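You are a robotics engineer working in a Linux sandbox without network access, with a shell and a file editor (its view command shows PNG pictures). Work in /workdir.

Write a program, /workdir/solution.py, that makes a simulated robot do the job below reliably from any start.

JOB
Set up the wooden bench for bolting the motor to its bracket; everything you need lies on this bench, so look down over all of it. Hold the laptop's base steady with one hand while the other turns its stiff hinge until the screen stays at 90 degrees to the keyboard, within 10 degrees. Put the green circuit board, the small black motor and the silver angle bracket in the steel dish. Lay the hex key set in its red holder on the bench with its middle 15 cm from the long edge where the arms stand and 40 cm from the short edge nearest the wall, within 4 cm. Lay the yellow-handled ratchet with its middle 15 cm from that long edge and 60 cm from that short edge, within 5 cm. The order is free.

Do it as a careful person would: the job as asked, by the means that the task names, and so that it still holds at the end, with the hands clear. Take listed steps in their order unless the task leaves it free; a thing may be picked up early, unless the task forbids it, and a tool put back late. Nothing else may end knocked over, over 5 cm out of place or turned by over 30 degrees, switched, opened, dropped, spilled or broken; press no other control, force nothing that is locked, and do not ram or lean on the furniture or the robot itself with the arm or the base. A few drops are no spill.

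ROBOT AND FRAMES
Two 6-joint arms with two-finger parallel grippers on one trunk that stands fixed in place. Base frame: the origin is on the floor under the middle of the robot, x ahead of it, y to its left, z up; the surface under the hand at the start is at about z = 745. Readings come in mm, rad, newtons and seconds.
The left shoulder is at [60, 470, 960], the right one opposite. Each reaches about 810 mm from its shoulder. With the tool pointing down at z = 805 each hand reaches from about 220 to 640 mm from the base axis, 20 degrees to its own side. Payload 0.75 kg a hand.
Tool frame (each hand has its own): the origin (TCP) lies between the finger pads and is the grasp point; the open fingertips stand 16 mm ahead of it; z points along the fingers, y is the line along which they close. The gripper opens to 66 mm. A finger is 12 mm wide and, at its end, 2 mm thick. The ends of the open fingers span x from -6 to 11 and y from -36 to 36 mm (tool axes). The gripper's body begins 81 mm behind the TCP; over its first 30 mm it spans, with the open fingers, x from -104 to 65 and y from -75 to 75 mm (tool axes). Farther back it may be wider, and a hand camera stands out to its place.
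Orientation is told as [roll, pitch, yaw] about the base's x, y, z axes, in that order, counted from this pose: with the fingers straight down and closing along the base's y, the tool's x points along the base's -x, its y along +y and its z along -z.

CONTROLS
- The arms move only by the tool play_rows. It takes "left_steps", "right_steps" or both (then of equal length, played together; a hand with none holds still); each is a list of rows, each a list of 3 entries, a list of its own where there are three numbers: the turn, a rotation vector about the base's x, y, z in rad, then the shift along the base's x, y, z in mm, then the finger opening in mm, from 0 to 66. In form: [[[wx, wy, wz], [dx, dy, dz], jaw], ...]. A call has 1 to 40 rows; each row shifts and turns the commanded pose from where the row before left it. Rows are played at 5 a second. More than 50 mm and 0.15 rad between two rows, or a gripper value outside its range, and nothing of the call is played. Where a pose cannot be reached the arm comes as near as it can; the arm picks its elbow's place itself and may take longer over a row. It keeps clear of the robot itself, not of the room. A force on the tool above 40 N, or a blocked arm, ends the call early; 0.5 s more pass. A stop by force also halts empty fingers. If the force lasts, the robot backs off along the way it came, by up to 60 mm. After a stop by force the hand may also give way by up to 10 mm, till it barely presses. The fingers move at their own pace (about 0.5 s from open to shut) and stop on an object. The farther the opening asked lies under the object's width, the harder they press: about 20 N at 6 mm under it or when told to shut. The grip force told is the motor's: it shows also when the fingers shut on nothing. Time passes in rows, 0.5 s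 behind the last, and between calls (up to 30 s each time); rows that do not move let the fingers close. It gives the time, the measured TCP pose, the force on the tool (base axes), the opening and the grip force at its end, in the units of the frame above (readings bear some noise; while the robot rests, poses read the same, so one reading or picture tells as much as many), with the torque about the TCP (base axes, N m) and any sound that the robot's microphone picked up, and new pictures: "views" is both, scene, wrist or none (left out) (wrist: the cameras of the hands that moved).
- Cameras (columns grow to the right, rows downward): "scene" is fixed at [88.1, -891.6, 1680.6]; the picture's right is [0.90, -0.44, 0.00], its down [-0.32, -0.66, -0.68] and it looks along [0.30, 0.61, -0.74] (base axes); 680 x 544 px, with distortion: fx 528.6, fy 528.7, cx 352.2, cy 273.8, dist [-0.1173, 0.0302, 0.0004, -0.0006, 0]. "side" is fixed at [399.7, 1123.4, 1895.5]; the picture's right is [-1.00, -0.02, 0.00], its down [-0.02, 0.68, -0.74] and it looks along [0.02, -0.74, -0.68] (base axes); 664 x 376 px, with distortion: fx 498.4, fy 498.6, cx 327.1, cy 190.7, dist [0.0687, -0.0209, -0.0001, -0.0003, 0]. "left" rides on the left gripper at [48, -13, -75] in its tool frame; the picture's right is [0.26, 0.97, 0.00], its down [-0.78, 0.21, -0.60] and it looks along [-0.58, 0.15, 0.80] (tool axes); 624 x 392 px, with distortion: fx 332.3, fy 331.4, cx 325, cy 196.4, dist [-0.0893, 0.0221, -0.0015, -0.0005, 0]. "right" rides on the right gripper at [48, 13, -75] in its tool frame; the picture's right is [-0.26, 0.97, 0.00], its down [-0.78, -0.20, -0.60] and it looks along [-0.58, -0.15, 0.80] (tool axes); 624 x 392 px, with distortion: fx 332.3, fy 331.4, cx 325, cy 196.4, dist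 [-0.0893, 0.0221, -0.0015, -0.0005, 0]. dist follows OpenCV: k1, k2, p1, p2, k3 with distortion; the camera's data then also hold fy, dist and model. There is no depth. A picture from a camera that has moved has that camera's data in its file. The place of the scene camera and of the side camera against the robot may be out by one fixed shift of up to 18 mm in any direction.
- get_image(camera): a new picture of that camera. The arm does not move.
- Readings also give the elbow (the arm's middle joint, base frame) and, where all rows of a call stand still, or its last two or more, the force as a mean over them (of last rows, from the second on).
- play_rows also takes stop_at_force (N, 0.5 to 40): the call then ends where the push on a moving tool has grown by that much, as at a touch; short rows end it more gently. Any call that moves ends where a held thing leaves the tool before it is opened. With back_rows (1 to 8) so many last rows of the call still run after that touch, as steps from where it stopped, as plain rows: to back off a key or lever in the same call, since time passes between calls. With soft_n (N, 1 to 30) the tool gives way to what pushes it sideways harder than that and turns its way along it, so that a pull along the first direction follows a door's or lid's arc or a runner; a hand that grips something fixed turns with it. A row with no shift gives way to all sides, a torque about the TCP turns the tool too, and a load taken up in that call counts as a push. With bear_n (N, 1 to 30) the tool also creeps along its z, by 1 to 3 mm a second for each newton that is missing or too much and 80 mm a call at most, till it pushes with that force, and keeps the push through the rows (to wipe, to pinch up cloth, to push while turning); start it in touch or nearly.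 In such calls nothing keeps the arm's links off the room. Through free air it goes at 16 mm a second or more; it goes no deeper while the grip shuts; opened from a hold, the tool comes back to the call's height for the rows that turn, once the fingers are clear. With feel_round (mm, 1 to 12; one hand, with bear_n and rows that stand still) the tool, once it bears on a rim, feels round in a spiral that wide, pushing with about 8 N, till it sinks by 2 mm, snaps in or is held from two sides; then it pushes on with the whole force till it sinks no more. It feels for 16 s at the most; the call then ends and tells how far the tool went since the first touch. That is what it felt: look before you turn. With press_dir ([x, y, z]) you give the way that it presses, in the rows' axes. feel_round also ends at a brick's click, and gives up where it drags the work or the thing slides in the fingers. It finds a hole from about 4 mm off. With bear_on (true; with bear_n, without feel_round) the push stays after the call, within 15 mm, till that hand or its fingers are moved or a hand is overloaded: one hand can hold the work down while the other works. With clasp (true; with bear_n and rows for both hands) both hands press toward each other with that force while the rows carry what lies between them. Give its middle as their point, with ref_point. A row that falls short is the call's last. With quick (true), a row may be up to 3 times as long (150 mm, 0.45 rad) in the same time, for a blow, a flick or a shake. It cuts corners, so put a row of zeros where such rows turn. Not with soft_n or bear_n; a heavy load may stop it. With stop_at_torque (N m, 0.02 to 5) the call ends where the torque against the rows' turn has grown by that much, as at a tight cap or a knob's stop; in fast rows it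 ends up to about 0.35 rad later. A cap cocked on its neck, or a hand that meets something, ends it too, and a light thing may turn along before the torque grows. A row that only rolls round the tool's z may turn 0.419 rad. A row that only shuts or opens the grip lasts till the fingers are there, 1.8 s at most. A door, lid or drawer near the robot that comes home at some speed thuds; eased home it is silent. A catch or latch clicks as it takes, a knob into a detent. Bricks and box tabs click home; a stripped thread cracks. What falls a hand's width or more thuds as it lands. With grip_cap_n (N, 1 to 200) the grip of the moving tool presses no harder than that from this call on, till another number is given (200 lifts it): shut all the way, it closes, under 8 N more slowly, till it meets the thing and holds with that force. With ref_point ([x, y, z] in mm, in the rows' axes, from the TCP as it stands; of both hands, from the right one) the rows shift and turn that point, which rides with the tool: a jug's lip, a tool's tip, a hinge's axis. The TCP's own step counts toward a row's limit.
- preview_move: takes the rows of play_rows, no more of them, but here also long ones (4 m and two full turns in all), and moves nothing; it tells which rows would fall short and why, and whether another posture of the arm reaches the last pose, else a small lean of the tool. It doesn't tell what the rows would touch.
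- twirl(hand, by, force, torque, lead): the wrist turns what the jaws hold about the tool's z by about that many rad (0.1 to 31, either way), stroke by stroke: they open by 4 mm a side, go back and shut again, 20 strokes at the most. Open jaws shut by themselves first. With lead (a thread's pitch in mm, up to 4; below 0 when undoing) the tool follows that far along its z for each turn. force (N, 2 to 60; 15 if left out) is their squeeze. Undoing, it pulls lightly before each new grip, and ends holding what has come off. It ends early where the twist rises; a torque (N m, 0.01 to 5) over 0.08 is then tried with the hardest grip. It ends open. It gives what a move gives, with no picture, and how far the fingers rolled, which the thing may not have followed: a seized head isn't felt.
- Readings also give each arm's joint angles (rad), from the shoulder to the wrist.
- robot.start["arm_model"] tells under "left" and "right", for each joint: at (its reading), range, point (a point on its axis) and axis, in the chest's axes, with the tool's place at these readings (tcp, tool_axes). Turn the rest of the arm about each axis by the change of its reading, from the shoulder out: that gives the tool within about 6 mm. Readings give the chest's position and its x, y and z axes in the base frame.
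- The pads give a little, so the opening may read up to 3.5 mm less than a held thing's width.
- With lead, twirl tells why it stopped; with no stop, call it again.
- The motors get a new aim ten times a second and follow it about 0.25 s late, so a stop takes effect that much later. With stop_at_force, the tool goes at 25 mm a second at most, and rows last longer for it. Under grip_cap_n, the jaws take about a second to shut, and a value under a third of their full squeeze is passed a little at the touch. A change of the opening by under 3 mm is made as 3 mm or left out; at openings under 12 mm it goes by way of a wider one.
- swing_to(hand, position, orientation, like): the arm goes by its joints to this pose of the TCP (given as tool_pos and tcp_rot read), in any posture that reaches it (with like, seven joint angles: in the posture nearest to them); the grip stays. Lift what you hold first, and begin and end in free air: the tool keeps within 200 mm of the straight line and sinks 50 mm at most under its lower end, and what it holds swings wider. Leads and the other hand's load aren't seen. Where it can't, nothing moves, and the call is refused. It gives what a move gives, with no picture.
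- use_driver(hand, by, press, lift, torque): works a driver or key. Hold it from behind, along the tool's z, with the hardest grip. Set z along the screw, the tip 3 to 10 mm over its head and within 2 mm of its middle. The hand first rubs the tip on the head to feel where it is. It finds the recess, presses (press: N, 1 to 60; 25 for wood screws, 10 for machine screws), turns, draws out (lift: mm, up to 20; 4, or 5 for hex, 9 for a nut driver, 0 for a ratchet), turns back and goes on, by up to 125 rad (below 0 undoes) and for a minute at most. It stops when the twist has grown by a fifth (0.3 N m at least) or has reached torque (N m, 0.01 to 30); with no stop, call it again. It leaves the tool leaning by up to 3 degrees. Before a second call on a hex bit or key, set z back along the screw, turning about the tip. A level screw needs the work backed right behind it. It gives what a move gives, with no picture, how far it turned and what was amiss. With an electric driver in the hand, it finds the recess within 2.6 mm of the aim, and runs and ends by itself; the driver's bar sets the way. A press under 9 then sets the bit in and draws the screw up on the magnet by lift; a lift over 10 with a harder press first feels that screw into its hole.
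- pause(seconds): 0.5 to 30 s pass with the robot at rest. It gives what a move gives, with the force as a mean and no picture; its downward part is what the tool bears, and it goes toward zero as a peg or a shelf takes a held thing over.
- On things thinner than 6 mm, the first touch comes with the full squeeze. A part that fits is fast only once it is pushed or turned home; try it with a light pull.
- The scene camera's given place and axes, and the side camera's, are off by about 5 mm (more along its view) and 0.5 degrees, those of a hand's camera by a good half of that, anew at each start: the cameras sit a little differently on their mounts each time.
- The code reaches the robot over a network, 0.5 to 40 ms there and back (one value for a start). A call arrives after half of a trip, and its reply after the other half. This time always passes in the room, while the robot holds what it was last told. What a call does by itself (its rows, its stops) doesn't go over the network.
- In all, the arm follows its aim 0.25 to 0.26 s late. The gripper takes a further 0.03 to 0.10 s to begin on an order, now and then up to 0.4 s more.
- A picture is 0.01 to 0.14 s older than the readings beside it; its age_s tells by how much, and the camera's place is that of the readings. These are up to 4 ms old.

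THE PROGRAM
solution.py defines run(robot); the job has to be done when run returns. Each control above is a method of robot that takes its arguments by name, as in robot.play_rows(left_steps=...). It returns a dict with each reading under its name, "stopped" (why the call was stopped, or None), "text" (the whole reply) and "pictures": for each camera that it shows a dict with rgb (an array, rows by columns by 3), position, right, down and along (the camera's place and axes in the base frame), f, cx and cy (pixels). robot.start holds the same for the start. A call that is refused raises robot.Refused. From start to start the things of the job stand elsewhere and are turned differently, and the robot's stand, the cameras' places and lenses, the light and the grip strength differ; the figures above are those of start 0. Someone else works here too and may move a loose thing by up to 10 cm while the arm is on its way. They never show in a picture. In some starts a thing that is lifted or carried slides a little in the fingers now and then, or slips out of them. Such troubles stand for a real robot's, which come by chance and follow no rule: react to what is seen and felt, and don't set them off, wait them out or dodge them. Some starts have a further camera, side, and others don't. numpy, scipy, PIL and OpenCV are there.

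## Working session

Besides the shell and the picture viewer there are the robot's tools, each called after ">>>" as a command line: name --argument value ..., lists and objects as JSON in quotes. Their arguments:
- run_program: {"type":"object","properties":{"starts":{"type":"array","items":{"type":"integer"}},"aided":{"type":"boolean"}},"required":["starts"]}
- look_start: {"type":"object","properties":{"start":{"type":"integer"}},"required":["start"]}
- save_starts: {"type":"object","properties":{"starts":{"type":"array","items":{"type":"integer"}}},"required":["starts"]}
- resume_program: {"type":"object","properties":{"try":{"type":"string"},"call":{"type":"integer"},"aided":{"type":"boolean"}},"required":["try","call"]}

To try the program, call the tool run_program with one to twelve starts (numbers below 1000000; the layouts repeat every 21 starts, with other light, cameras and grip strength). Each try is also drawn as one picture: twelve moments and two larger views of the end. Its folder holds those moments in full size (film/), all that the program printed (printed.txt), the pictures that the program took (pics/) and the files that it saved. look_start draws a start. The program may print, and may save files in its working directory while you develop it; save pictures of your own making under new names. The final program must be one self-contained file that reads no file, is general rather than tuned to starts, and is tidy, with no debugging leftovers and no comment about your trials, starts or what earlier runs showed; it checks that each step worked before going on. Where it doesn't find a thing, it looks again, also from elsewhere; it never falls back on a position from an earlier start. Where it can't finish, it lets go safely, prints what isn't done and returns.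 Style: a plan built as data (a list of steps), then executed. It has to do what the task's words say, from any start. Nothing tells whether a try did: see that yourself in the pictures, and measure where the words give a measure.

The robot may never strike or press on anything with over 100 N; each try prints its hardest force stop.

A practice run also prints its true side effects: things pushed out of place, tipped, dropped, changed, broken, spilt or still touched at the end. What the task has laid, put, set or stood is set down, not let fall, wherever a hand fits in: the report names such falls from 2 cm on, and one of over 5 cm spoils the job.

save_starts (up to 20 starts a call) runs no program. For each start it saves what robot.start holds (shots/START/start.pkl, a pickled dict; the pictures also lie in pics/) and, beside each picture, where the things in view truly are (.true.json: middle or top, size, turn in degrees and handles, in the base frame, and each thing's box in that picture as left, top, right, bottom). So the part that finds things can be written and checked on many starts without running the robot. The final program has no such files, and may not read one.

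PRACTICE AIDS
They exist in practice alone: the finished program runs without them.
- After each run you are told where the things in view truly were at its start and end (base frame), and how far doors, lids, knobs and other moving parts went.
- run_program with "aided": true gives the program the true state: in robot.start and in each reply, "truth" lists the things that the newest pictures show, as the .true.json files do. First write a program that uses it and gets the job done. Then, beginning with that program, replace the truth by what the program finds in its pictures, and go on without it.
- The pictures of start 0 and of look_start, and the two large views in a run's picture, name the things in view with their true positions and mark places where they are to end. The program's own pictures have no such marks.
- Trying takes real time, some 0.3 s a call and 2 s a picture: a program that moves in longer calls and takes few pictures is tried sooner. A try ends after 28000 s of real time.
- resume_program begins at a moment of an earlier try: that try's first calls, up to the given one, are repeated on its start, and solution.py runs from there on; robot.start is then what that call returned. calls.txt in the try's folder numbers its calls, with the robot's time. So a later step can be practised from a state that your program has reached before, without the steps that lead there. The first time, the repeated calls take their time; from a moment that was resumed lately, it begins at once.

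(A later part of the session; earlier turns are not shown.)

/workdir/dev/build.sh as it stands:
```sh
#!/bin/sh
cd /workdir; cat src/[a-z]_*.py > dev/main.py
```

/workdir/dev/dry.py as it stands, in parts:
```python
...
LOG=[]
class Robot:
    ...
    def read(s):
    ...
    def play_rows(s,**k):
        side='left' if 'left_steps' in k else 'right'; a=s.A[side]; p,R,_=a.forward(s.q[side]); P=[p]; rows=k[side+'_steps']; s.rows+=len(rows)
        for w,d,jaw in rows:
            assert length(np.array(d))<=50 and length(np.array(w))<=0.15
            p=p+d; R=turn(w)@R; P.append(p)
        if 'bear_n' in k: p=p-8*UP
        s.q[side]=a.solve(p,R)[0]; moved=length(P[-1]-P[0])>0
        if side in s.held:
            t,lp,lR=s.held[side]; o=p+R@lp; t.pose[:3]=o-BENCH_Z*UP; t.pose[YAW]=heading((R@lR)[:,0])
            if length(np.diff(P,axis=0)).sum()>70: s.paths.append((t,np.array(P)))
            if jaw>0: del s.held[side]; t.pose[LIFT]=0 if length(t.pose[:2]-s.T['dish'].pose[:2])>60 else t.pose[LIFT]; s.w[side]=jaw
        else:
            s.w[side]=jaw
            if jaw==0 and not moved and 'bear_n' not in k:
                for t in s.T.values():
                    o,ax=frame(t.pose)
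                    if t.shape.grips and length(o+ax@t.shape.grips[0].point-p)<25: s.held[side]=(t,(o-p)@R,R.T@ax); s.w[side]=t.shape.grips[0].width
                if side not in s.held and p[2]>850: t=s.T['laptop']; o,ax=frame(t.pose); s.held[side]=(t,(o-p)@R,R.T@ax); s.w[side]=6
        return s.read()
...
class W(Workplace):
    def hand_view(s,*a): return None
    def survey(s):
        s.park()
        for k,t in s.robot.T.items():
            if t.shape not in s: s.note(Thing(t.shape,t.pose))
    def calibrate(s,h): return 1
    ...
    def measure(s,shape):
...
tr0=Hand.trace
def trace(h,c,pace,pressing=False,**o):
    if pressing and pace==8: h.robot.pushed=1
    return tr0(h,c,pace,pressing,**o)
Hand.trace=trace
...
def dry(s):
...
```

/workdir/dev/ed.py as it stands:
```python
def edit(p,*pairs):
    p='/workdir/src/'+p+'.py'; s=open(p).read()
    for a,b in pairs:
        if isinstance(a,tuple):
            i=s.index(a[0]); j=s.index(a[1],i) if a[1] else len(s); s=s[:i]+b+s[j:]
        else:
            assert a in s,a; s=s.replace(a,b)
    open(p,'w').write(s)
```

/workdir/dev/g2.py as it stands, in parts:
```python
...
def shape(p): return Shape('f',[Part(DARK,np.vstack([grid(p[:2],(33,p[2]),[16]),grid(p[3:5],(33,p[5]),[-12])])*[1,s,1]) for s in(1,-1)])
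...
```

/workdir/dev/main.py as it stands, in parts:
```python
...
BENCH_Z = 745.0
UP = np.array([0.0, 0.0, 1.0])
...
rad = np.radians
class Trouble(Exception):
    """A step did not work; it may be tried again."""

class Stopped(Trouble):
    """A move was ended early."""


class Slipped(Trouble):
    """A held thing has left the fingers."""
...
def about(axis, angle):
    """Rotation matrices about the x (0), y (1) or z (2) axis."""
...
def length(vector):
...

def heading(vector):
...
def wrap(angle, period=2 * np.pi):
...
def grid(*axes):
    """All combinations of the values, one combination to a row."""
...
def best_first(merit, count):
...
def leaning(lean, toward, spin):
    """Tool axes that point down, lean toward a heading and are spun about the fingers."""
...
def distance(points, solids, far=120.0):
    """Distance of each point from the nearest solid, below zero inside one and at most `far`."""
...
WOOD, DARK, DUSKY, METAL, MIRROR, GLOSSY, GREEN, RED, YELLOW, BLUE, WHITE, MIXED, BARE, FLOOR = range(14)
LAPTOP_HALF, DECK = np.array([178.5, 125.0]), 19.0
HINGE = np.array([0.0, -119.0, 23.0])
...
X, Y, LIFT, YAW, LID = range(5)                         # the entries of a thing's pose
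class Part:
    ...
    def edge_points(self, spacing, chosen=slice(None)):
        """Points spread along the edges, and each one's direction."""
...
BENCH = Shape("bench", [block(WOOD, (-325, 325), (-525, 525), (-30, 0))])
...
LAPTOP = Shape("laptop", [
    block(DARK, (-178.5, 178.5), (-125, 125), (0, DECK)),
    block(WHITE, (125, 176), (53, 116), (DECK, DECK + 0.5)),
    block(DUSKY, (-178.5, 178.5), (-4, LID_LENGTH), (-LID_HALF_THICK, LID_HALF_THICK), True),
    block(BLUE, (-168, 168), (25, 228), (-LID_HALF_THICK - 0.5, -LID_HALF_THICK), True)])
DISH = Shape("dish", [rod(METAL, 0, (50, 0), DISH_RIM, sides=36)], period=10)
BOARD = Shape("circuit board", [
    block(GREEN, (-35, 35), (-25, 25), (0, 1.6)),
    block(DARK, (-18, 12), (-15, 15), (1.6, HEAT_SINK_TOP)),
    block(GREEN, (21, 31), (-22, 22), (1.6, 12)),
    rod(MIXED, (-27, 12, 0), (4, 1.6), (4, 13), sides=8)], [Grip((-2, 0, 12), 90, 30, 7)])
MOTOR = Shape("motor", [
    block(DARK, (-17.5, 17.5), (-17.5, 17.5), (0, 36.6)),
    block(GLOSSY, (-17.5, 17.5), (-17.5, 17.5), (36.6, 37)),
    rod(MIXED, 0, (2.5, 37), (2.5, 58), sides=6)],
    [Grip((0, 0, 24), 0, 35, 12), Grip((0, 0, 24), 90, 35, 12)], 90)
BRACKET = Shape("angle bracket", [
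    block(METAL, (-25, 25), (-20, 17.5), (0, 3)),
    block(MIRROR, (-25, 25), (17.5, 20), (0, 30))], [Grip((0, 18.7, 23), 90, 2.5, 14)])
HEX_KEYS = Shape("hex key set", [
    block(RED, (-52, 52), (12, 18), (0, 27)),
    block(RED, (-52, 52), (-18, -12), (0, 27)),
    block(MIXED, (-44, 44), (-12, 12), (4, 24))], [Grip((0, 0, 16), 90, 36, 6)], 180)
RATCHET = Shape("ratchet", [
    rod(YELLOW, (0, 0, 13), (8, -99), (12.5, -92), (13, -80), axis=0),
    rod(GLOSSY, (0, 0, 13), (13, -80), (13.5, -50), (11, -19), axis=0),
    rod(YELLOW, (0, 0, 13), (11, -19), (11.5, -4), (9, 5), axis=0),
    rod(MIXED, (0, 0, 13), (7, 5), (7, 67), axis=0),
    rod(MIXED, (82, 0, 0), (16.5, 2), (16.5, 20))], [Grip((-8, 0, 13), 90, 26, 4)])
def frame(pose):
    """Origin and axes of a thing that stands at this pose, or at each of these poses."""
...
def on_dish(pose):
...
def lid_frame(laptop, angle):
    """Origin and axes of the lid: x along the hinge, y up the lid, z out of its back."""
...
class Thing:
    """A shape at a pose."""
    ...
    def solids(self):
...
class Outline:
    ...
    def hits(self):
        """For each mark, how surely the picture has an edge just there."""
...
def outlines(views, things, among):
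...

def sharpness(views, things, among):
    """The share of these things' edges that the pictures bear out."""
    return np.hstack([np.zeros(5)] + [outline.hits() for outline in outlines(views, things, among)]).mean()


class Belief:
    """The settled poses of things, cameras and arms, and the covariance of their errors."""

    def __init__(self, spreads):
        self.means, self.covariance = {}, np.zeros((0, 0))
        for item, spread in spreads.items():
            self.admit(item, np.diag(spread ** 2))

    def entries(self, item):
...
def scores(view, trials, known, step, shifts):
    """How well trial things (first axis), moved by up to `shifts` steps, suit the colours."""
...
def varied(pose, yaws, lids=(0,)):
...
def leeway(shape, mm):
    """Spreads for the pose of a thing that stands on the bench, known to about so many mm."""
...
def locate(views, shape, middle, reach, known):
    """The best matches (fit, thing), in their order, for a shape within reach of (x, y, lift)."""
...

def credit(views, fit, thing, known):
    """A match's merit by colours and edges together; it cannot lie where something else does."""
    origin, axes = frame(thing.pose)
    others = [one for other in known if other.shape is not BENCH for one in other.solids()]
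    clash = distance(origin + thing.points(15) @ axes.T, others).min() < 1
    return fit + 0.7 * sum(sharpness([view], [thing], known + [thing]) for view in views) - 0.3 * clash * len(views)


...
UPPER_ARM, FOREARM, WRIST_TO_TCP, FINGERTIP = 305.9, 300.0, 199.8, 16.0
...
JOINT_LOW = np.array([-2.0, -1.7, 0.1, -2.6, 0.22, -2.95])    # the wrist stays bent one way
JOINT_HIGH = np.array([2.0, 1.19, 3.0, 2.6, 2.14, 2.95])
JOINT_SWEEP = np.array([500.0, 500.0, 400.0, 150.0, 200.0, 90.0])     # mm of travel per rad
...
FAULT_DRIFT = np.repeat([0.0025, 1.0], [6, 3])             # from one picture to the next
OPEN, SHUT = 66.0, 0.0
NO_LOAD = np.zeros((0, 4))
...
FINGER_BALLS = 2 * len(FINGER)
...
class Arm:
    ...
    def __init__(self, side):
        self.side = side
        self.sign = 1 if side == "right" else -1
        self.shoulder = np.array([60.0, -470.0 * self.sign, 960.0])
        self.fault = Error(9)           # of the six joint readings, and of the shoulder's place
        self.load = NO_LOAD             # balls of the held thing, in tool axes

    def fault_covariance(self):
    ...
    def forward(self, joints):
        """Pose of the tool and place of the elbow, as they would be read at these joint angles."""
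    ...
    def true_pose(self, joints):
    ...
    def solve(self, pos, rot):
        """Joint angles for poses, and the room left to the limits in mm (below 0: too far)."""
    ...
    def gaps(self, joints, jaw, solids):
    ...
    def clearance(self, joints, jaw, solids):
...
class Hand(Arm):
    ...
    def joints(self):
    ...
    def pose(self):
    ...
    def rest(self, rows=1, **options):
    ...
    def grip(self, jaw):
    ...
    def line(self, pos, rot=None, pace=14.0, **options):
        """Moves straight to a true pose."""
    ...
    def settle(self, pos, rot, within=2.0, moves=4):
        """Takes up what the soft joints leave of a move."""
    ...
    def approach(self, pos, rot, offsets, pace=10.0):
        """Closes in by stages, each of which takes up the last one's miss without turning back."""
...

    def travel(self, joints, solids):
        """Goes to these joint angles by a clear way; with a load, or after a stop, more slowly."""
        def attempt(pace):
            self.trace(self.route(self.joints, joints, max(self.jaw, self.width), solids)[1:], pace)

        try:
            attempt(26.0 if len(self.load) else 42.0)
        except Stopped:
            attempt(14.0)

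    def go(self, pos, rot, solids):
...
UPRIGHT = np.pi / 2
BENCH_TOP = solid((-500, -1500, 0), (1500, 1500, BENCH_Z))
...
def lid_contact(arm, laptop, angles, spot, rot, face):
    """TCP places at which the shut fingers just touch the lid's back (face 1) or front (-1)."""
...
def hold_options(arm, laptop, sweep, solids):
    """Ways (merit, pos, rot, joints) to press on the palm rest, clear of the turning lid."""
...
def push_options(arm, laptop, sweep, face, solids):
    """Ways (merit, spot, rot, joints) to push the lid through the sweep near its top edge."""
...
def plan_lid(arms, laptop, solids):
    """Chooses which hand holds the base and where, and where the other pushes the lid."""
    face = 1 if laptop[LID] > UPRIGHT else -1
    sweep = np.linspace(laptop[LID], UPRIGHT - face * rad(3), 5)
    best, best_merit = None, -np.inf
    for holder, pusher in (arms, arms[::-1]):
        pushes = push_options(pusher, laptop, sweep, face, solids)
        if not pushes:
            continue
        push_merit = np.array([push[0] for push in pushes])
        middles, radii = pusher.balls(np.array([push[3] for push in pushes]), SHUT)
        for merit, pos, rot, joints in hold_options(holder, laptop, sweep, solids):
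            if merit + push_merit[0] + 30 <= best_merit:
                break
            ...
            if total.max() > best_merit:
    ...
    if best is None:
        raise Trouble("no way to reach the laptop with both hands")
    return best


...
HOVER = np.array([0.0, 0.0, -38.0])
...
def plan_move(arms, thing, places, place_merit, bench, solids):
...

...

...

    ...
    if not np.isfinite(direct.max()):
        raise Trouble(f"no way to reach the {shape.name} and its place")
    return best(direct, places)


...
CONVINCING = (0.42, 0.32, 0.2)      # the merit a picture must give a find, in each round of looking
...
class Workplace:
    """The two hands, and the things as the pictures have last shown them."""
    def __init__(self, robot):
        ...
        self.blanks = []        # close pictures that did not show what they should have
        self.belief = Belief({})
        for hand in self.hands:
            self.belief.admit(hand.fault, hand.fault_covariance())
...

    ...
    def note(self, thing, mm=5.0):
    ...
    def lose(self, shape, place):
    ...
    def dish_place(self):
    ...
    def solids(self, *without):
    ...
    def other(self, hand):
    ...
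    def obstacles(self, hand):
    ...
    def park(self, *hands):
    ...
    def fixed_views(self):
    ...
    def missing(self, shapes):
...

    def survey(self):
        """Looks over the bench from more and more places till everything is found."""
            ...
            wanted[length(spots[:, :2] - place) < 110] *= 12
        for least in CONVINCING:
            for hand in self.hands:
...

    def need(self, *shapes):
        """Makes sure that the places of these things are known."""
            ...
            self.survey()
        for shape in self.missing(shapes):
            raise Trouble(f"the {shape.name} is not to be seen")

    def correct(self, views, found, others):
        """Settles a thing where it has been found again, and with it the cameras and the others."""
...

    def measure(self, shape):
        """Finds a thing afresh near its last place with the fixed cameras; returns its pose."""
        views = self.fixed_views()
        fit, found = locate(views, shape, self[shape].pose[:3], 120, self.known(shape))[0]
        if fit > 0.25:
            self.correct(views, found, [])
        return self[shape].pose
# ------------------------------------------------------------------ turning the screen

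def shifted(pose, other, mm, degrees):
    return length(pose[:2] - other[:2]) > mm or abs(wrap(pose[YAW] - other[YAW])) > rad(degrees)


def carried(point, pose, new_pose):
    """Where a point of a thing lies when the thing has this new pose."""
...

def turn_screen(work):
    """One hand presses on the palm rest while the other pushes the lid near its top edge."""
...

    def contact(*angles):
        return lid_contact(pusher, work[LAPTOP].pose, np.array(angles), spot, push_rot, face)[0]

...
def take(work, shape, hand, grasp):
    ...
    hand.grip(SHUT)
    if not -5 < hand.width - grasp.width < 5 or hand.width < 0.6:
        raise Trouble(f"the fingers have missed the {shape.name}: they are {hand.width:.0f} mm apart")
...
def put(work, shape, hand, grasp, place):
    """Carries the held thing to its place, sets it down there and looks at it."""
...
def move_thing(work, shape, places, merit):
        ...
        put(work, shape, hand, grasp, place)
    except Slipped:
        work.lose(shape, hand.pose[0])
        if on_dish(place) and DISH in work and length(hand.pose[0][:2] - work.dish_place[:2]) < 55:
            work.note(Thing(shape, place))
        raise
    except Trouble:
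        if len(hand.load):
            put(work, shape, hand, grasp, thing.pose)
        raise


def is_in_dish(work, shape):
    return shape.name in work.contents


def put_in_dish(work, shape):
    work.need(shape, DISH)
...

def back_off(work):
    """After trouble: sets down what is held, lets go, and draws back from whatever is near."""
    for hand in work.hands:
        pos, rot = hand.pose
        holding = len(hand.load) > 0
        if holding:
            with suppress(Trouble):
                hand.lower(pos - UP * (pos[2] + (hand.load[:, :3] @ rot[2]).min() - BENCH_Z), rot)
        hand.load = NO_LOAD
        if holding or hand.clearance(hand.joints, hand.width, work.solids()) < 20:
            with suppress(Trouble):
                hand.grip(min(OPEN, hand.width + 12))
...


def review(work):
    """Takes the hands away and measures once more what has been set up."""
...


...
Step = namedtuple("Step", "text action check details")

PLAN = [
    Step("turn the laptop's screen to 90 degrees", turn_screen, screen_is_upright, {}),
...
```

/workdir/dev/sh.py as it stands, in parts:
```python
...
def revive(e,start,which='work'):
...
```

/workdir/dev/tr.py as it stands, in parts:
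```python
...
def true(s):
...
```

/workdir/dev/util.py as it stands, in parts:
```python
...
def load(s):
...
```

```bash
cd /workdir/dev; export OMP_NUM_THREADS=1 OPENBLAS_NUM_THREADS=1 MALLOC_TRIM_THRESHOLD_=2000000000 MALLOC_MMAP_THRESHOLD_=2000000000; python3 - <<'E'
import sys; sys.path.insert(0,'/workdir/dev')
from ed import edit
edit('d_arm',(("    def route(self","class Hand"),'''    def exposure(self, joints, solids):
        """How much worse it is to carry a thing here than low over the bare bench."""
        pos = self.forward(joints)[0]
        covered = distance(pos * [1, 1, 0] + (BENCH_Z + 30) * UP, solids, 28) < 28
        return (pos[..., 2] - BENCH_Z - 70).clip(0) / 50 + 2 * covered

    def route(self, start, goal, jaw, solids, margin=22.0):
        """Corner points of a short path through joint space that keeps clear of the solids."""
        def room(joints):
            """Clearance beyond the margin, which shrinks toward ends that lie in tight places."""
            away = np.abs(joints[:, None] - ends) @ JOINT_SWEEP
            wanted = np.minimum(margin, (at_ends - 1.5 + 0.08 * away).min(1))
            return self.clearance(joints, jaw, solids) - wanted

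        def is_clear(a, b):
            return room(np.linspace(a, b, 2 + int(np.abs(b - a) @ JOINT_SWEEP / 18))).min() > 0

        ends = np.array([start, goal])
        at_ends = self.clearance(ends, jaw, solids)
        if not len(self.load) and is_clear(start, goal):
            return list(ends)
        rng = np.random.default_rng(0)
        for count, stray in ((140, 90), (260, 200)):
            pos, rot = self.true_pose(start + (goal - start) * rng.uniform(-0.2, 1.2, (count, 1)).clip(0, 1))
            pos += stray * rng.uniform(0.2, 1, (count, 1)) * rng.normal([0, 0, 0.8], [1, 1, 0.7], (count, 3))
            nodes = self.solve(pos, rot)[0].clip(JOINT_LOW, JOINT_HIGH)
            nodes = np.vstack([ends, nodes[room(nodes) > 0]])
            cost = length((nodes[:, None] - nodes) * JOINT_SWEEP)
            if len(self.load):
                cost *= 1 + self.exposure(np.linspace(nodes[:, None], nodes, 9)[1::2], solids).mean(0)
            path = cheapest_path(cost + 60, lambda a, b: is_clear(nodes[a], nodes[b]))
            if path:
                return list(nodes[path])
        raise Trouble(f"no clear way for the {self.side} hand")


'''),
("class Arm:",'''def cheapest_path(cost, is_clear):
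    """The nodes that lead from node 0 to node 1 by clear links; None if no such path is found."""
    is_clear = cache(is_clear)
    for _ in range(6 * len(cost)):
        total, before = dijkstra(cost, indices=0, return_predecessors=True)
        if np.isinf(total[1]):
            break
        path = [1]
        while path[0] != 0:
            path.insert(0, before[path[0]])
        blocked = next((link for link in zip(path, path[1:]) if not is_clear(*link)), None)
        if not blocked:
            return path
        cost[blocked] = cost[blocked[::-1]] = 0
    return None


class Arm:'''))
edit('a_base',("import cached_property, partial","import cache, cached_property, partial"))
E
sh build.sh; sed -i 's/if side not in s.held and p\[2\]>850:/if side not in s.held and p[2]>850 and len(rows)==3 and all(length(np.array(r[1]))==0 for r in rows):/' dry.py; python3 --version
time (python3 dry.py $(seq 0 2 20) > o1.txt & python3 dry.py $(seq 1 2 20) > o2.txt; wait); sort -n o1.txt o2.txt
```

```text
Python 3.13.15
0 boa:L0 mot:R14 mot:L14 bra:L29 set:L14 rat:R0 | z [ 96  71 109 115  65  63] len 1569 over 0 rows 886 cpu 22
1 boa:L0 mot:R14 mot:L14 bra:R14 bra:L0 set:L0 rat:R0 | z [ 98  70 103  72 114  68  63] len 1918 over 0 rows 1046 cpu 18
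2 boa:R0 boa:L14 mot:R0 mot:L27 bra:R14 bra:L27 set:R14 rat:R0 | z [ 65 109  70 103  73 115  66  64] len 1987 over 0 rows 1144 cpu 15
3 boa:L0 mot:R40 mot:L14 bra:L40 set:L14 rat:R0 | z [ 97  71 104 115  65  83] len 1579 over 0 rows 854 cpu 14
4 boa:L0 mot:R0 mot:L0 bra:R0 bra:L0 set:L29 rat:R0 | z [ 97  91 102  73 114 114  79] len 1982 over 0 rows 1006 cpu 16
5 boa:L0 mot:L27 bra:L14 set:L14 rat:R0 | z [102 100 115  70  62] len 1601 over 0 rows 730 cpu 16
6 boa:L0 mot:L14 bra:L14 set:L14 rat:R14 | z [ 99 132 115  64  79] len 1524 over 0 rows 756 cpu 15
7 boa:L14 mot:R0 mot:L14 bra:R0 bra:L14 set:L0 rat:R14 | z [137  73 130  72 115  66  85] len 2031 over 0 rows 1031 cpu 22
8 boa:L14 mot:R14 mot:L14 bra:R0 bra:L14 set:L14 rat:R14 | z [102  70 105  73 119  64  65] len 1677 over 0 rows 998 cpu 14
9 boa:L0 mot:L27 bra:L14 set:L14 rat:R0 | z [105 105 119  64  63] len 1862 over 0 rows 732 cpu 14
10 boa:L27 mot:R27 mot:L14 bra:R0 bra:L0 set:L14 rat:R14 | z [ 99  69 103  74 122  64  83] len 1743 over 0 rows 1013 cpu 20
11 boa:L0 mot:R14 mot:L14 bra:R27 bra:L14 set:L0 rat:R14 | z [ 94  84 105  76 138  65  62] len 1706 over 0 rows 1046 cpu 18
12 boa:L0 mot:R27 mot:L14 bra:R0 bra:L0 set:L0 rat:R27 | z [ 97  72 104  72 114  64 105] len 1318 over 0 rows 964 cpu 21
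13 boa:L14 mot:R0 mot:L14 bra:R0 bra:L0 set:L0 rat:R0 | z [110  76 101  73 114  69  63] len 2302 over 0 rows 974 cpu 17
14 boa:L14 mot:R14 mot:L14 bra:L14 set:L29 rat:R0 | z [101  71 103 118  69  63] len 2060 over 0 rows 858 cpu 17
15 boa:L41 mot:R0 mot:L14 bra:L27 set:R41 rat:R0 | z [121  70 104 118  69  62] len 1488 over 0 rows 876 cpu 14
16 boa:L0 mot:R0 mot:L14 bra:L14 set:L27 rat:R0 | z [ 98  78 105 132  67  63] len 1787 over 0 rows 828 cpu 20
17 [no way to reach the laptop with both hands] boa:L27 mot:L29 bra:L40 set:L14 rat:R28 [no way to reach the laptop with both hands] [turn the laptop's screen to 90 degrees] | z [165 143 159 192 162  65  68] len 1881 over 0 rows 681 cpu 91
18 boa:L0 mot:L27 bra:L27 set:L0 rat:R0 | z [100 107 124  66  62] len 1433 over 0 rows 705 cpu 17
19 boa:L14 mot:R0 mot:L14 bra:L27 set:L27 rat:R0 | z [100  72 118 105 120  71  63] len 1460 over 0 rows 929 cpu 14
20 boa:L0 mot:R14 mot:L14 bra:R0 bra:L0 set:L0 rat:R0 | z [ 99  71 112  75 114  79  62] len 1719 over 0 rows 970 cpu 16
real	4m3.495s
user	7m5.013s
sys	0m7.404s
```

```bash
cd /workdir/dev; cat > env.sh <<'E'
export OMP_NUM_THREADS=1 OPENBLAS_NUM_THREADS=1 MALLOC_TRIM_THRESHOLD_=2000000000 MALLOC_MMAP_THRESHOLD_=2000000000
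E
. ./env.sh; cat > l4.py <<'E'
from dry import *
R=dry(17); T=R.T
for k,t in T.items():
    o,ax=frame(T['laptop'].pose); print(k,((frame(t.pose)[0]-o)@ax).round(),np.degrees(wrap(t.pose[3]-T['laptop'].pose[3])).round())
lap=T['laptop'].pose; A=[Arm('left'),Arm('right')]
so=[x for k,t in T.items() if k not in('laptop','bench') for x in t.solids()]
for pv in (0,50,120):
  for a in (6,9,12,15,18,21,24):
    o,ax=frame(lap); p=ax@[0,pv,0]; q=lap+np.r_[p-about(2,rad(a))@p,rad(a),0]
    o,ax=frame(q); gap=distance(o+Thing(LAPTOP).shape.parts[0].edge_points(15)[0]@ax.T,so).min()
    t0=time.time()
    try:
        h,pos,rot,pu,spot,pr,face=plan_lid(A,q,so); sweep=np.linspace(q[4],UPRIGHT-rad(3),5)
        P=push_options(pu,q,sweep,1,so)
        print(pv,a,'shift',length(q[:2]-lap[:2]).round(),'gap',gap.round(),h.side,(pos-o)@ax,spot,len(P),round(P[0][0]),f'lean {np.degrees(np.arccos(-pr[2,2])):.0f}',round(time.time()-t0,1))
    except Trouble: print(pv,a,'no',gap.round(),round(time.time()-t0,1))
E
python3 l4.py
```

```text
17 [no way to reach the laptop with both hands] boa:L27 mot:L29 bra:L40 set:L14 rat:R28 [no way to reach the laptop with both hands] [turn the laptop's screen to 90 degrees] | z [165 143 159 192 162  65  68] len 1881 over 0 rows 681 cpu 77
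board [ 113. -298.   -5.] 85.0
motor [ 156. -303.   -5.] 85.0
bracket [ 113. -301.   13.] 85.0
keys [ 303. -121.    0.] -50.0
ratchet [320.  79.   0.] 115.0
dish [ 129. -299.    0.] 10.0
laptop [0. 0. 0.] 0.0
bench [139.  19.   0.] 175.0
platform [ 639. -301.    0.] 130.0
0 6 no 66.0 0.2
0 9 no 60.0 0.2
0 12 no 55.0 0.2
0 15 no 54.0 0.2
0 18 no 55.0 0.2
0 21 no 59.0 0.7
0 24 no 66.0 0.7
50 6 no 61.0 0.2
50 9 no 52.0 0.2
50 12 no 45.0 0.2
50 15 no 43.0 0.2
50 18 no 45.0 0.8
50 21 no 50.0 0.8
50 24 no 57.0 0.8
120 6 no 53.0 0.2
120 9 no 41.0 0.2
120 12 no 32.0 0.2
120 15 no 30.0 0.8
120 18 no 34.0 0.8
120 21 shift 44.0 gap 37.0 right [176.2 -95.8  31.3] [103.3 210.    0. ] 120 43 lean 65 0.9
120 24 no 43.0 0.8
```

```bash
cd /workdir/dev; . ./env.sh; cat > l5.py <<'E'
from tr import *
T=true(17); lap=T['laptop'].pose; A=[Arm('left'),Arm('right')]
so=T['platform'].solids()+T['dish'].solids()
def best_slack(q,al,s):
    along, lean, toward, spin = grid([al], rad([50, 65,72, 80,88]), rad(np.arange(-45, 46, 11.25)), rad([0, 90, -90, 165])).T
    spot=np.c_[along,np.full(len(along),s),0*along]; sweep=np.linspace(q[4],UPRIGHT-rad(3),5)
    hinge,axes=lid_frame(q,np.mean(sweep)); arm=A[1]
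    rot = leaning(lean, heading(hinge + spot @ axes.T - arm.shoulder) + toward, spin)
    angles=np.r_[sweep[0]+.16,sweep]; pos,bo=lid_contact(arm,q,angles,spot[:,None],rot[:,None],1)
    j,sl=arm.solve(pos,rot[:,None]); i=sl.min(1).argmax()
    return f'{sl[i].min():.0f}(l{np.degrees(lean[i]):.0f} t{np.degrees(toward[i]):.0f} bo{bo[i].max():.0f})'
for pv in (50,120):
  for a in (6,12,15,18,21):
    o,ax=frame(lap); p=ax@[0,pv,0]; q=lap+np.r_[p-about(2,rad(a))@p,rad(a),0]
    H=hold_options(A[1],q,np.linspace(q[4],UPRIGHT,5),so)
    print(pv,a,[best_slack(q,al,s) for al,s in((155,210),(165,210),(165,160))],'hold R',len(H),'hold L',len(hold_options(A[0],q,np.linspace(q[4],UPRIGHT,5),so)),'push R',len(push_options(A[1],q,np.linspace(q[4],UPRIGHT-rad(3),5),1,so)))
for du in (20,30,40):
  for a in (0,10,20,-10,-20):
    o,ax=frame(lap); q=lap+np.r_[ax@[du,0,0],rad(a),0]
    print('du',du,a,best_slack(q,155,210),'hold R',len(hold_options(A[1],q,np.linspace(q[4],UPRIGHT,5),so)),'push R',len(push_options(A[1],q,np.linspace(q[4],UPRIGHT-rad(3),5),1,so)))
E
python3 l5.py
```

```text
50 6 ['-36(l80 t0 bo25)', '-28(l72 t0 bo20)', '-31(l65 t0 bo20)'] hold R 0 hold L 60 push R 0
50 12 ['-9(l72 t0 bo26)', '3(l65 t0 bo20)', '-2(l65 t0 bo21)'] hold R 0 hold L 60 push R 0
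50 15 ['5(l65 t0 bo32)', '11(l88 t22 bo20)', '10(l80 t-11 bo13)'] hold R 0 hold L 12 push R 0
50 18 ['15(l88 t22 bo28)', '17(l65 t-11 bo18)', '19(l80 t22 bo20)'] hold R 0 hold L 0 push R 2
50 21 ['21(l72 t-22 bo17)', '29(l72 t-22 bo13)', '27(l80 t22 bo19)'] hold R 0 hold L 0 push R 5
120 6 ['-31(l72 t0 bo31)', '-28(l72 t0 bo20)', '-23(l80 t11 bo20)'] hold R 0 hold L 60 push R 0
120 12 ['5(l65 t0 bo33)', '14(l80 t22 bo25)', '10(l72 t22 bo29)'] hold R 0 hold L 60 push R 0
120 15 ['20(l80 t22 bo35)', '27(l80 t22 bo20)', '24(l72 t22 bo27)'] hold R 0 hold L 0 push R 3
120 18 ['29(l80 t22 bo32)', '29(l80 t22 bo20)', '32(l72 t22 bo21)'] hold R 0 hold L 0 push R 5
120 21 ['33(l65 t-22 bo21)', '36(l80 t-22 bo11)', '37(l72 t22 bo20)'] hold R 16 hold L 0 push R 5
du 20 0 -50(l88 t0 bo26) hold R 0 push R 0
du 20 10 -10(l72 t0 bo29) hold R 0 push R 0
du 20 20 18(l65 t-11 bo24) hold R 0 push R 5
du 20 -10 -111(l88 t0 bo37) hold R 0 push R 0
du 20 -20 -175(l88 t0 bo51) hold R 0 push R 0
du 30 0 -44(l80 t0 bo32) hold R 0 push R 0
du 30 10 -1(l65 t11 bo39) hold R 0 push R 0
du 30 20 27(l80 t22 bo32) hold R 0 push R 5
du 30 -10 -102(l88 t0 bo37) hold R 0 push R 0
du 30 -20 -166(l88 t0 bo51) hold R 13 push R 0
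du 40 0 -37(l80 t0 bo32) hold R 0 push R 0
du 40 10 6(l65 t0 bo35) hold R 0 push R 0
du 40 20 27(l65 t-22 bo21) hold R 15 push R 5
du 40 -10 -93(l88 t0 bo38) hold R 0 push R 0
du 40 -20 -157(l88 t0 bo52) hold R 60 push R 0
```

```bash
cd /workdir/dev; . ./env.sh; cat > l6.py <<'E'
from tr import *
T=true(17); lap=T['laptop'].pose; A=[Arm('left'),Arm('right')]
so=T['platform'].solids()+T['dish'].solids()
o,ax=frame(lap)
for dv in (-15,0,15):
  print('dv',dv,'   rows: du; columns: angle -24..24; L=hold left possible, R=hold right, p=push right')
  for du in (0,15,30,45,60,75,90):
    row=[]
    for a in range(-24,25,6):
        q=lap+np.r_[ax@[du,dv,0],rad(a),0]; sw=np.linspace(q[4],UPRIGHT-rad(3),5)
        hl,hr=(hold_options(h,q,sw,so) for h in A); pr=push_options(A[1],q,sw,1,so)
        row.append(('L' if hl else '.')+('R' if hr else '.')+('p' if pr else '.'))
    print(f'{du:3}',*row,flush=True)
E
python3 l6.py; python3 - <<'E'
import sys; sys.path.insert(0,'/workdir/dev')
from util import load
st,T=load(17)[:2]
for t in (T.values() if isinstance(T,dict) else T):
    if 'laptop' in t['name']: print(t)
print([ (j['range']) for j in st['arm_model']['right']['joints']] if 'joints' in st['arm_model']['right'] else st['arm_model']['right'])
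E
```

```text
dv -15    rows: du; columns: angle -24..24; L=hold left possible, R=hold right, p=push right
  0 L.. L.. L.. L.. L.. L.. L.. L.. ..p
 15 L.. L.. L.. L.. L.. L.. L.. ... ..p
 30 LR. L.. L.. L.. L.. L.. L.. ..p ..p
 45 LR. LR. LR. L.. L.. L.. L.. .Rp LRp
 60 LR. LR. LR. LR. LR. L.. LR. .Rp LRp
 75 LR. LR. LR. LR. LR. LR. LRp .Rp LRp
 90 LR. LR. LR. LR. LR. LR. LRp LRp LRp
dv 0    rows: du; columns: angle -24..24; L=hold left possible, R=hold right, p=push right
  0 L.. L.. L.. L.. L.. L.. L.. ... ..p
 15 L.. L.. L.. L.. L.. L.. L.. ..p ..p
 30 LR. L.. L.. L.. L.. L.. L.. ..p ..p
 45 LR. LR. LR. L.. L.. L.. L.. .Rp .Rp
 60 LR. LR. LR. LR. LR. LR. LRp .Rp LRp
 75 LR. LR. LR. LR. LR. LR. LRp .Rp LRp
 90 LR. LR. LR. LR. LR. LR. .Rp .Rp LRp
dv 15    rows: du; columns: angle -24..24; L=hold left possible, R=hold right, p=push right
  0 L.. L.. L.. L.. L.. L.. L.. ... ..p
 15 L.. L.. L.. L.. L.. L.. L.. ..p ..p
 30 LR. L.. L.. L.. L.. L.. L.. ..p ..p
 45 LR. LR. LR. L.. L.. L.. L.p .Rp .Rp
 60 LR. LR. LR. LR. LR. LR. .Rp .Rp LRp
 75 LR. LR. LR. LR. LR. LR. .Rp .Rp LRp
 90 LR. LR. LR. LR. LR. LRp .Rp .Rp LRp
{'name': 'laptop', 'centre': [641.0, 296.0, 754.0], 'size': [357.0, 250.0, 19.0], 'yaw': -130.0, 'tilt': 0, 'foot_top_z': [745.0, 764.0], 'box': [282, 244, 376, 358]}
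{'name': 'laptop lid', 'centre': [489.0, 421.0, 857.0], 'handles': [[430.0, 469.0, 947.0]], 'moves': 'turns', 'axis': [-0.64, -0.77, 0.0], 'pivot': [549.0, 371.0, 768.0], 'now': 130.3, 'shut_open': [0.0, 135.0], 'box': [365, 224, 434, 356]}
{'at': [0.00157, -0.3372, 0.0, 1.58511, -0.00122, 1.89979, 0.00175], 'range': [[-3.05433, 3.05433], [-1.81514, 1.22173], [0.0, 0.0], [0.03491, 3.10669], [-3.05433, 3.05433], [-1.8326, 2.19911], [-3.05433, 3.05433]], 'point': [[60.0, -470.0, -48.1], [60.0, -470.0, 0.0], [60.0, -470.0, 0.0], [16.9, -470.1, 302.8], [206.6, -469.8, 366.3], [301.4, -469.6, 398.0], [300.8, -469.7, 293.3]], 'axis': [[0.0, 0.0, 1.0], [-0.0016, 1.0, 0.0], [0.0, 0.0, 0.0], [-0.0016, 1.0, 0.0], [0.9483, 0.0015, 0.3173], [-0.0012, 1.0, -0.0012], [-0.0061, -0.0012, -1.0]], 'slides': [False, False, False, False, False, False, False], 'tcp': [300.3, -469.9, 198.3], 'tool_axes': [[-1.0, 0.0014, 0.0053], [0.0014, 1.0, -0.0012], [-0.0053, -0.0012, -1.0]]}
```

>>> look_start --start 17

```text
time: 0.0
left_tool_pos: [307.3, 283.9, 1148.0]
left_tcp_rot: [0.005, 0.005, -0.002]
left_force: [0.0, -0.2, 0.8]
left_torque: [0.03, 0.02, 0.03]
left_grip_width: 66.0
left_grip_force: 0.1
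left_joint angles: [0.644, -0.122, 0.0, 1.414, 0.0, 1.859, 0.642]
left_elbow: [78.0, 456.1, 1264.8]
right_tool_pos: [300.6, -469.9, 1158.1]
right_tcp_rot: [-0.002, 0.005, -0.002]
right_force: [-0.1, -0.9, 0.2]
right_torque: [0.04, 0.05, 0.01]
right_grip_width: 66.0
right_grip_force: 0.2
right_joint angles: [0.002, -0.337, 0.0, 1.585, -0.002, 1.899, 0.002]
right_elbow: [17.2, -470.0, 1262.9]
chest position: [-0.0, 0.0, 960.0]
chest axes: [[1.0, 0.0, 0.0], [0.0, 1.0, 0.0], [0.0, 0.0, 1.0]]
pictures: runs/019_start17/pics/000_scene.png, runs/019_start17/pics/000_right.png, runs/019_start17/pics/000_left.png, runs/019_start17/pics/000_side.png
```

View /workdir/runs/019_start17/pics/000_scene.png

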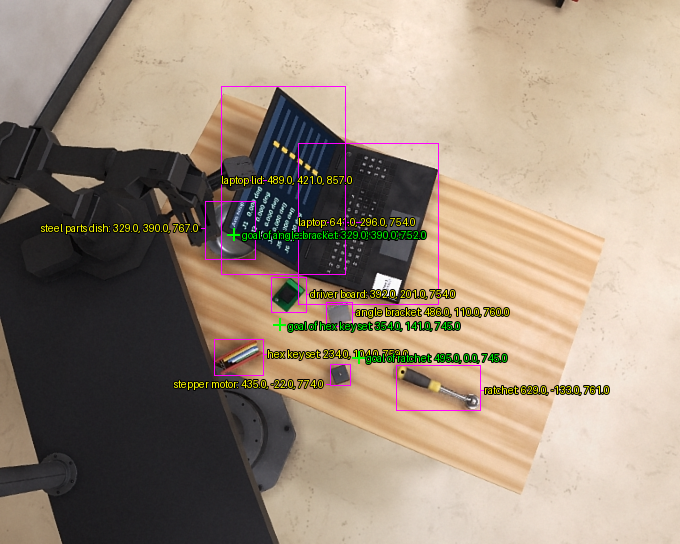

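View /workdir/runs/019_start17/pics/000_side.png

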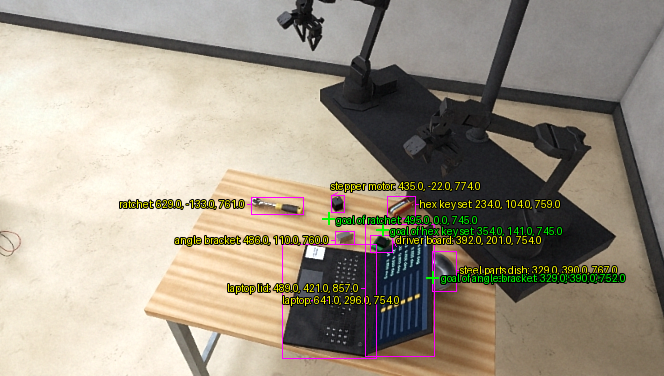

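```bash
cd /workdir/dev; . ./env.sh; python3 - <<'E'
import sys; sys.path.insert(0,'/workdir/dev')
from ed import edit
edit('a_base',('''class Stopped(Trouble):''','''class Stuck(Trouble):
    """A step cannot be done as things lie; other steps may clear the way."""


class Stopped(Trouble):'''))
edit('c_view',(("def sharpness(","class Belief"),'''def edge_hits(views, things, among):
    return np.hstack([np.zeros(5)] + [outline.hits() for outline in outlines(views, things, among)])


def sharpness(views, things, among):
    """The share of these things' edges that the pictures bear out."""
    return edge_hits(views, things, among).mean()


'''),
('''def credit(views''','''def lid_angle(views, laptop, before, known):
    """The angle of the lid that suits colours and edges best; in doubt, the one it had before."""
    poses = varied(laptop.pose * [1, 1, 1, 1, 0], [0], np.arange(40, 150, 2.5))
    trials = [Thing(LAPTOP, pose) for pose in poses]
    merit = sum(scores(view, trials, known, 6, np.zeros(2, int))[:, 0, 0] for view in views)
    merit += [0.0015 * (edge_hits(views, [trial], known + [trial]) - 0.4).sum() for trial in trials]
    return poses[(merit + 0.03 * (np.abs(poses[:, LID] - before) < 0.07)).argmax(), LID]


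def credit(views'''))
edit('d_arm',('''            self.load = NO_LOAD
            raise Slipped(f"what the {self.side} hand held has slipped out")''','''            raise Slipped(f"what the {self.side} hand held has slipped")'''),
('''    def travel(self''','''    def let_go(self):
        """Lowers whatever still hangs in the fingers till something bears it, and opens them."""
        for _ in range(6 if len(self.load) and self.width > EMPTY else 0):
            high = self.pose[0][2]
            self.rest(15, bear_n=4, press_dir=[0, 0, -1])
            if high - self.pose[0][2] < 20:
                break
        self.load = NO_LOAD
        self.grip(min(OPEN, max(self.width, self.held) + 12))

    def travel(self'''),
("OPEN, SHUT = 66.0, 0.0","OPEN, SHUT, EMPTY = 66.0, 0.0, 0.6      # fingers that shut on nothing read less than EMPTY"))
edit('e_lid',('''raise Trouble("no way to reach the laptop with both hands")
    return best
''','''raise Stuck("no way to reach the laptop with both hands")
    return best


def slid(laptop, travel):
    """The laptop's pose when it is slid so far along its hinge."""
    return laptop + np.r_[travel * frame(laptop)[1][:, 0], 0, 0]


def plan_slide(arms, laptop, travel, solids):
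    """Hand and tool pose for sliding the laptop by a push on the side of its base."""
    origin, axes = frame(laptop)
    way = np.sign(travel) * axes[:, 0]
    rim = origin + LAPTOP.parts[0].edge_points(15)[0] @ axes.T
    if distance(np.linspace(rim, rim + abs(travel) * way, 5)[1:], solids).min() < 12:
        raise Stuck("something lies in the laptop's way")
    tip = origin - (LAPTOP_HALF[0] + 6) * way + axes @ [0, LAPTOP_BALANCE, 7]
    lean, toward, spin = grid(rad([0, 20, 35, 44, 50, 55]), rad(range(-60, 61, 20)), rad([0, 90, -90])).T
    stations = np.array([50 * UP - 22 * way, -22 * way, 0 * way, (abs(travel) + 8) * way])
    options = []
    for arm in arms:
        rot = leaning(lean, heading(tip - arm.shoulder) + toward, spin)
        pos = tip - FINGERTIP * rot[..., 2]
        joints, slack = arm.solve(pos[:, None] + stations, rot[:, None])
        own = arm.gaps(joints[:, :3], SHUT, Thing(LAPTOP, laptop).solids())
        gap = np.min([own[:, :2].min((1, 2)) + 10, own[:, 2, FINGER_BALLS:].min(1),
                      arm.gaps(joints[:, 1], SHUT, [BENCH_TOP])[:, FINGER_BALLS:].min(1) + 10,
                      arm.clearance(joints, SHUT, solids).min(1)], 0)
        merit = np.minimum(gap, 2 * slack.min(1)).clip(max=25)
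        merit = np.where(merit > 5, merit - 8 * lean - 2 * np.abs(spin), -np.inf)
        options += [(merit[i], arm, pos[i], rot[i]) for i in best_first(merit, 1)]
    if not options:
        raise Stuck("no way to reach the side of the laptop")
    return max(options, key=itemgetter(0))[1:]
'''))
edit('b_shapes',("LAPTOP_HALF, DECK = np.array([178.5, 125.0]), 19.0","LAPTOP_HALF, DECK, LAPTOP_BALANCE = np.array([178.5, 125.0]), 19.0, -35.0"))
edit('f_moves',('raise Trouble(f"no way to reach the {shape','raise Stuck(f"no way to reach the {shape'))
edit('g_world',(("    def measure(self",None),'''    def measure(self, shape):
        """Finds a thing afresh near its last place with the fixed cameras; returns its pose."""
        views, known, before = self.fixed_views(), self.known(shape), self[shape].pose
        fit, found = locate(views, shape, before[:3], 120, known)[0]
        if fit > 0.25:
            if shape is LAPTOP:
                Belief({found: leeway(shape, 6)}).fit(views, [found], known + [found], (6, 4, 3))
                found.pose[LID] = lid_angle(views, found, before[LID], known)
            self.correct(views, found, [])
        return self[shape].pose


'''),
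('''        for shape in self.missing(shapes):
            raise Trouble''','''        for shape in self.missing(shapes):
            raise Stuck'''),
("    def survey(self):","    def survey(self, rounds=3):"),("for least in CONVINCING:","for least in CONVINCING[:rounds]:"),
("        self.belief = Belief({})\n","        self.home = None        # where the laptop stood, if it has had to be slid\n        self.belief = Belief({})\n"))
edit('h_skills',(("def turn_screen","    def contact"),'''def slide_laptop(work, travel):
    """Slides the laptop so far along its hinge."""
    laptop = work[LAPTOP].pose
    hand, pos, rot = plan_slide(work.hands, laptop, travel, work.solids(LAPTOP, BENCH))
    way = np.sign(travel) * frame(laptop)[1][:, 0]
    work.park(work.other(hand))
    hand.jaw = SHUT
    hand.go(pos - 22 * way + 50 * UP, rot, work.obstacles(hand))
    work.calibrate(hand)
    pos = carried(pos, laptop, work[LAPTOP].pose)
    hand.approach(pos - 22 * way, rot, np.outer([28, 10, 0], UP))
    if work.home is None:
        work.home = laptop
    try:
        for _ in range(3):
            hand.line(pos + abs(travel) * way, rot, 6, pressing=True)
            if (hand.pose[0] - pos) @ way > abs(travel) - 6:
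                break
    finally:
        work[LAPTOP].pose = slid(laptop, np.sign(travel) * max((hand.pose[0] - pos) @ way, 0))
        hand.settle(hand.pose[0] - 22 * way, rot, 10)
        hand.settle(hand.pose[0] + 50 * UP, rot, 12)
        work.measure(LAPTOP)


def both_hands_reach(work, laptop):
    with suppress(Stuck):
        return bool(plan_lid(work.hands, laptop, work.solids(LAPTOP, BENCH)))
    return False


def bring_within_reach(work):
    for travel in (15, -15, 30, -30, 45, -45, 60, -60, 75, -75):
        if both_hands_reach(work, slid(work[LAPTOP].pose, travel)):
            return slide_laptop(work, travel + np.copysign(8, travel))
    raise Stuck("no way to reach the laptop with both hands")


def laptop_is_home(work):
    return work.home is None or length(work[LAPTOP].pose[:2] - work.home[:2]) < 38


def slide_laptop_back(work):
    laptop = work[LAPTOP].pose
    travel = (frame(work.home)[0] - frame(laptop)[0]) @ frame(laptop)[1][:, 0]
    for share in (1, 0.8, 0.6, 0.45):
        with suppress(Stuck):
            return slide_laptop(work, share * travel)
    raise Stuck("no way to reach the side of the laptop")


def turn_screen(work):
    """One hand presses on the palm rest while the other pushes the lid near its top edge."""
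    work.need(LAPTOP)
    laptop = work[LAPTOP].pose
    try:
        holder, pos, rot, pusher, spot, push_rot, face = plan_lid(work.hands, laptop, work.solids(LAPTOP, BENCH))
    except Stuck:
        return bring_within_reach(work)

'''),
("hand.width < 0.6:","hand.width < EMPTY:"),
(("    except Slipped:","def is_in_dish"),'''    except Slipped:
        spot = hand.pose[0]
        work.lose(shape, spot)
        if on_dish(place) and DISH in work and length(spot[:2] - work.dish_place[:2]) < 110:
            back_off(work)
            work.survey(2)
            if shape not in work:
                work.note(Thing(shape, place))
        raise
    except Trouble:
        if len(hand.load):
            put(work, shape, hand, grasp, thing.pose)
        raise


'''),
(("def back_off","def review"),'''def back_off(work):
    """After trouble: sets down what is held, lets go, and draws back from whatever is near."""
    for hand in work.hands:
        if len(hand.load) or hand.clearance(hand.joints, hand.width, work.solids()) < 20:
            with suppress(Trouble):
                hand.let_go()
                pos, rot = hand.pose
                hand.settle(pos + rot @ HOVER, rot, 12)


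'''))
edit('i_plan',(("PLAN = [",None),'''SCREEN = Step("turn the laptop's screen to 90 degrees", turn_screen, screen_is_upright, {})
PLAN = [
    SCREEN,
    Step("put the circuit board in the dish", put_in_dish, is_in_dish, dict(shape=BOARD)),
    Step("put the motor in the dish", put_in_dish, is_in_dish, dict(shape=MOTOR)),
    Step("put the angle bracket in the dish", put_in_dish, is_in_dish, dict(shape=BRACKET)),
    SCREEN,     # in case the parts lay in the way
    Step("leave the laptop where it stood", slide_laptop_back, laptop_is_home, {}),
    Step("lay the hex key set at its place", lay, is_laid, dict(shape=HEX_KEYS, spot=(150, 400), within=40)),
    Step("lay the ratchet at its place", lay, is_laid, dict(shape=RATCHET, spot=(150, 600), within=50)),
]
PASSES, TRIES = 3, 8


def carry_out(work, step):
    tries = TRIES
    while tries > 0 and not step.check(work, **step.details):
        tries -= 1
        try:
            step.action(work, **step.details)
        except Trouble as trouble:
            print(f"{step.text}: {trouble}")
            back_off(work)
            if isinstance(trouble, Stuck):
                tries -= 3


def run(robot):
    work = Workplace(robot)
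    for _ in range(PASSES):
        for step in PLAN:
            carry_out(work, step)
        with suppress(Trouble):
            review(work)
        undone = {step.text for step in PLAN if not step.check(work, **step.details)}
        if not undone:
            return
    for text in sorted(undone):
        print(f"NOT DONE: {text}")
'''))
E
sh build.sh; python3 - <<'E'
s=open('/workdir/dev/dry.py').read()
s=s.replace("""                if side not in s.held and p[2]>850 and len(rows)==3 and all(length(np.array(r[1]))==0 for r in rows): t=s.T['laptop']; o,ax=frame(t.pose); s.held[side]=(t,(o-p)@R,R.T@ax); s.w[side]=6
""","")
s=s.replace("def survey(s):","def survey(s,n=3):")
s=s.replace("    return tr0(h,c,pace,pressing,**o)","""    p=h.pose[0]; tr0(h,c,pace,pressing,**o)
    if pressing and pace==6: d=h.pose[0]-p; h.robot.T['laptop'].pose[:2]+=d[:2]*(1-22/length(d)); LOG.append(f'slid {h.side} {length(d)-22:.0f} lean {np.degrees(np.arccos(-h.pose[1][2,2])):.0f}')""")
open('/workdir/dev/dry.py','w').write(s)
E
cat > m5.py <<'E'
from sh import *
for f in sorted(glob.glob('lids/*.pkl'))[int(sys.argv[1])::2]:
    e,st=pickle.load(open(f,'rb')); out=[]; T=e['truth']['laptop']
    if T[4]<.3: continue
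    for cams in (('scene','side'),('scene',)):
        w,_=revive(e,{'pictures':cams})
        if w[LAPTOP].pose[4]>1.9 and T[4]<1.7 and '27' in f: w[LAPTOP].pose[4]=2.27
        p=w.measure(LAPTOP); out.append(np.r_[p[:2]-T[:2],np.degrees(p[4]-T[4])])
    print(f[5:-4],*out,'<<<<' if max(abs(o[2]) for o in out)>3 else '',flush=True)
E
python3 dry.py 17; time (python3 m5.py 0 > o1.txt & python3 m5.py 1 > o2.txt; wait); cat o1.txt o2.txt | wc -l; grep '<<' o1.txt o2.txt; head -8 o1.txt
```

```text
17 [something lies in the laptop's way] boa:L27 mot:L29 bra:L40 slid left 68 lean 35 slid left 68 lean 50 set:L14 rat:R28 | z [165 143 159 192 162  67  68] len 1877 over 0 rows 1003 cpu 74
Still running in the background as job /tmp/bash_jobs.1000/d6a49f7d6787 (pid 7111).
```

```bash
cd /workdir/dev; cat o1.txt o2.txt | wc -l; grep '<<' o1.txt o2.txt; head -8 o1.txt; top -bn1 | head -12
```

```text
76
o1.txt:016_start1_21 [-0.6  5.   0.6] [-21.2  18.4  -3.8] <<<<
o1.txt:017_start7_21 [-1.8  1.2 -1.1] [-1.7  1.1 -3.9] <<<<
o1.txt:018_start14_24 [1.3 0.5 2.3] [ 5.  31.2 -5.1] <<<<
o1.txt:018_start27_12 [-2.2 -3.   1. ] [-2.2 -3.3  3.2] <<<<
o2.txt:018_start14_21 [1.1 0.3 2.3] [10.2 44.4 -8.5] <<<<
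016_start1_12 [0.8 4.5 0.8] [1.  4.5 0.7] 
016_start1_21 [-0.6  5.   0.6] [-21.2  18.4  -3.8] <<<<
016_start2_12 [-0.6  4.9  0.5] [-0.6  4.9  0.5] 
016_start2_257 [1.  1.4 0.3] [0.9 1.8 0.3] 
017_start0_12 [-3.8  0.7  0.6] [-5.1 -0.7  0.7] 
017_start0_21 [-2.6 -1.9  0.4] [-2.8 -2.2 -0.3] 
017_start0_32 [-2.6 -0.8  0.3] [-2.6 -0.6  0.4] 
017_start10_177 [0.2 1.8 1.1] [0.1 1.8 1.1] 
top - 15:42:03 up  6:58,  0 users,  load average: 2.11, 2.03, 1.66
Tasks: 85 total, 3 running, 82 sleep, 0 d-sleep, 0 stopped, 0 zombie
%Cpu(s):100.0 us,  0.0 sy,  0.0 ni,  0.0 id,  0.0 wa,  0.0 hi,  0.0 si,  0.0 st 
MiB Mem :   3984.7 total,   3250.9 free,    551.2 used,    409.5 buff/cache     
MiB Swap:      0.0 total,      0.0 free,      0.0 used.   3433.5 avail Mem 

  PID USER      PR  NI    VIRT    RES    SHR S  %CPU  %MEM     TIME+ COMMAND
 7120 agent     20   0  482956 176344  53760 R  96.6   4.3  15:05.00 python3.13
 7121 agent     20   0  482156 175524  53736 R  96.6   4.3  15:07.01 python3.13
    1 root      10 -10   63432  12136   9216 S   0.0   0.3   0:56.30 process_a+
    2 root      20   0       0      0      0 S   0.0   0.0   0:00.06 kthreadd
    3 root      20   0       0      0      0 S   0.0   0.0   0:00.00 pool_work+
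```

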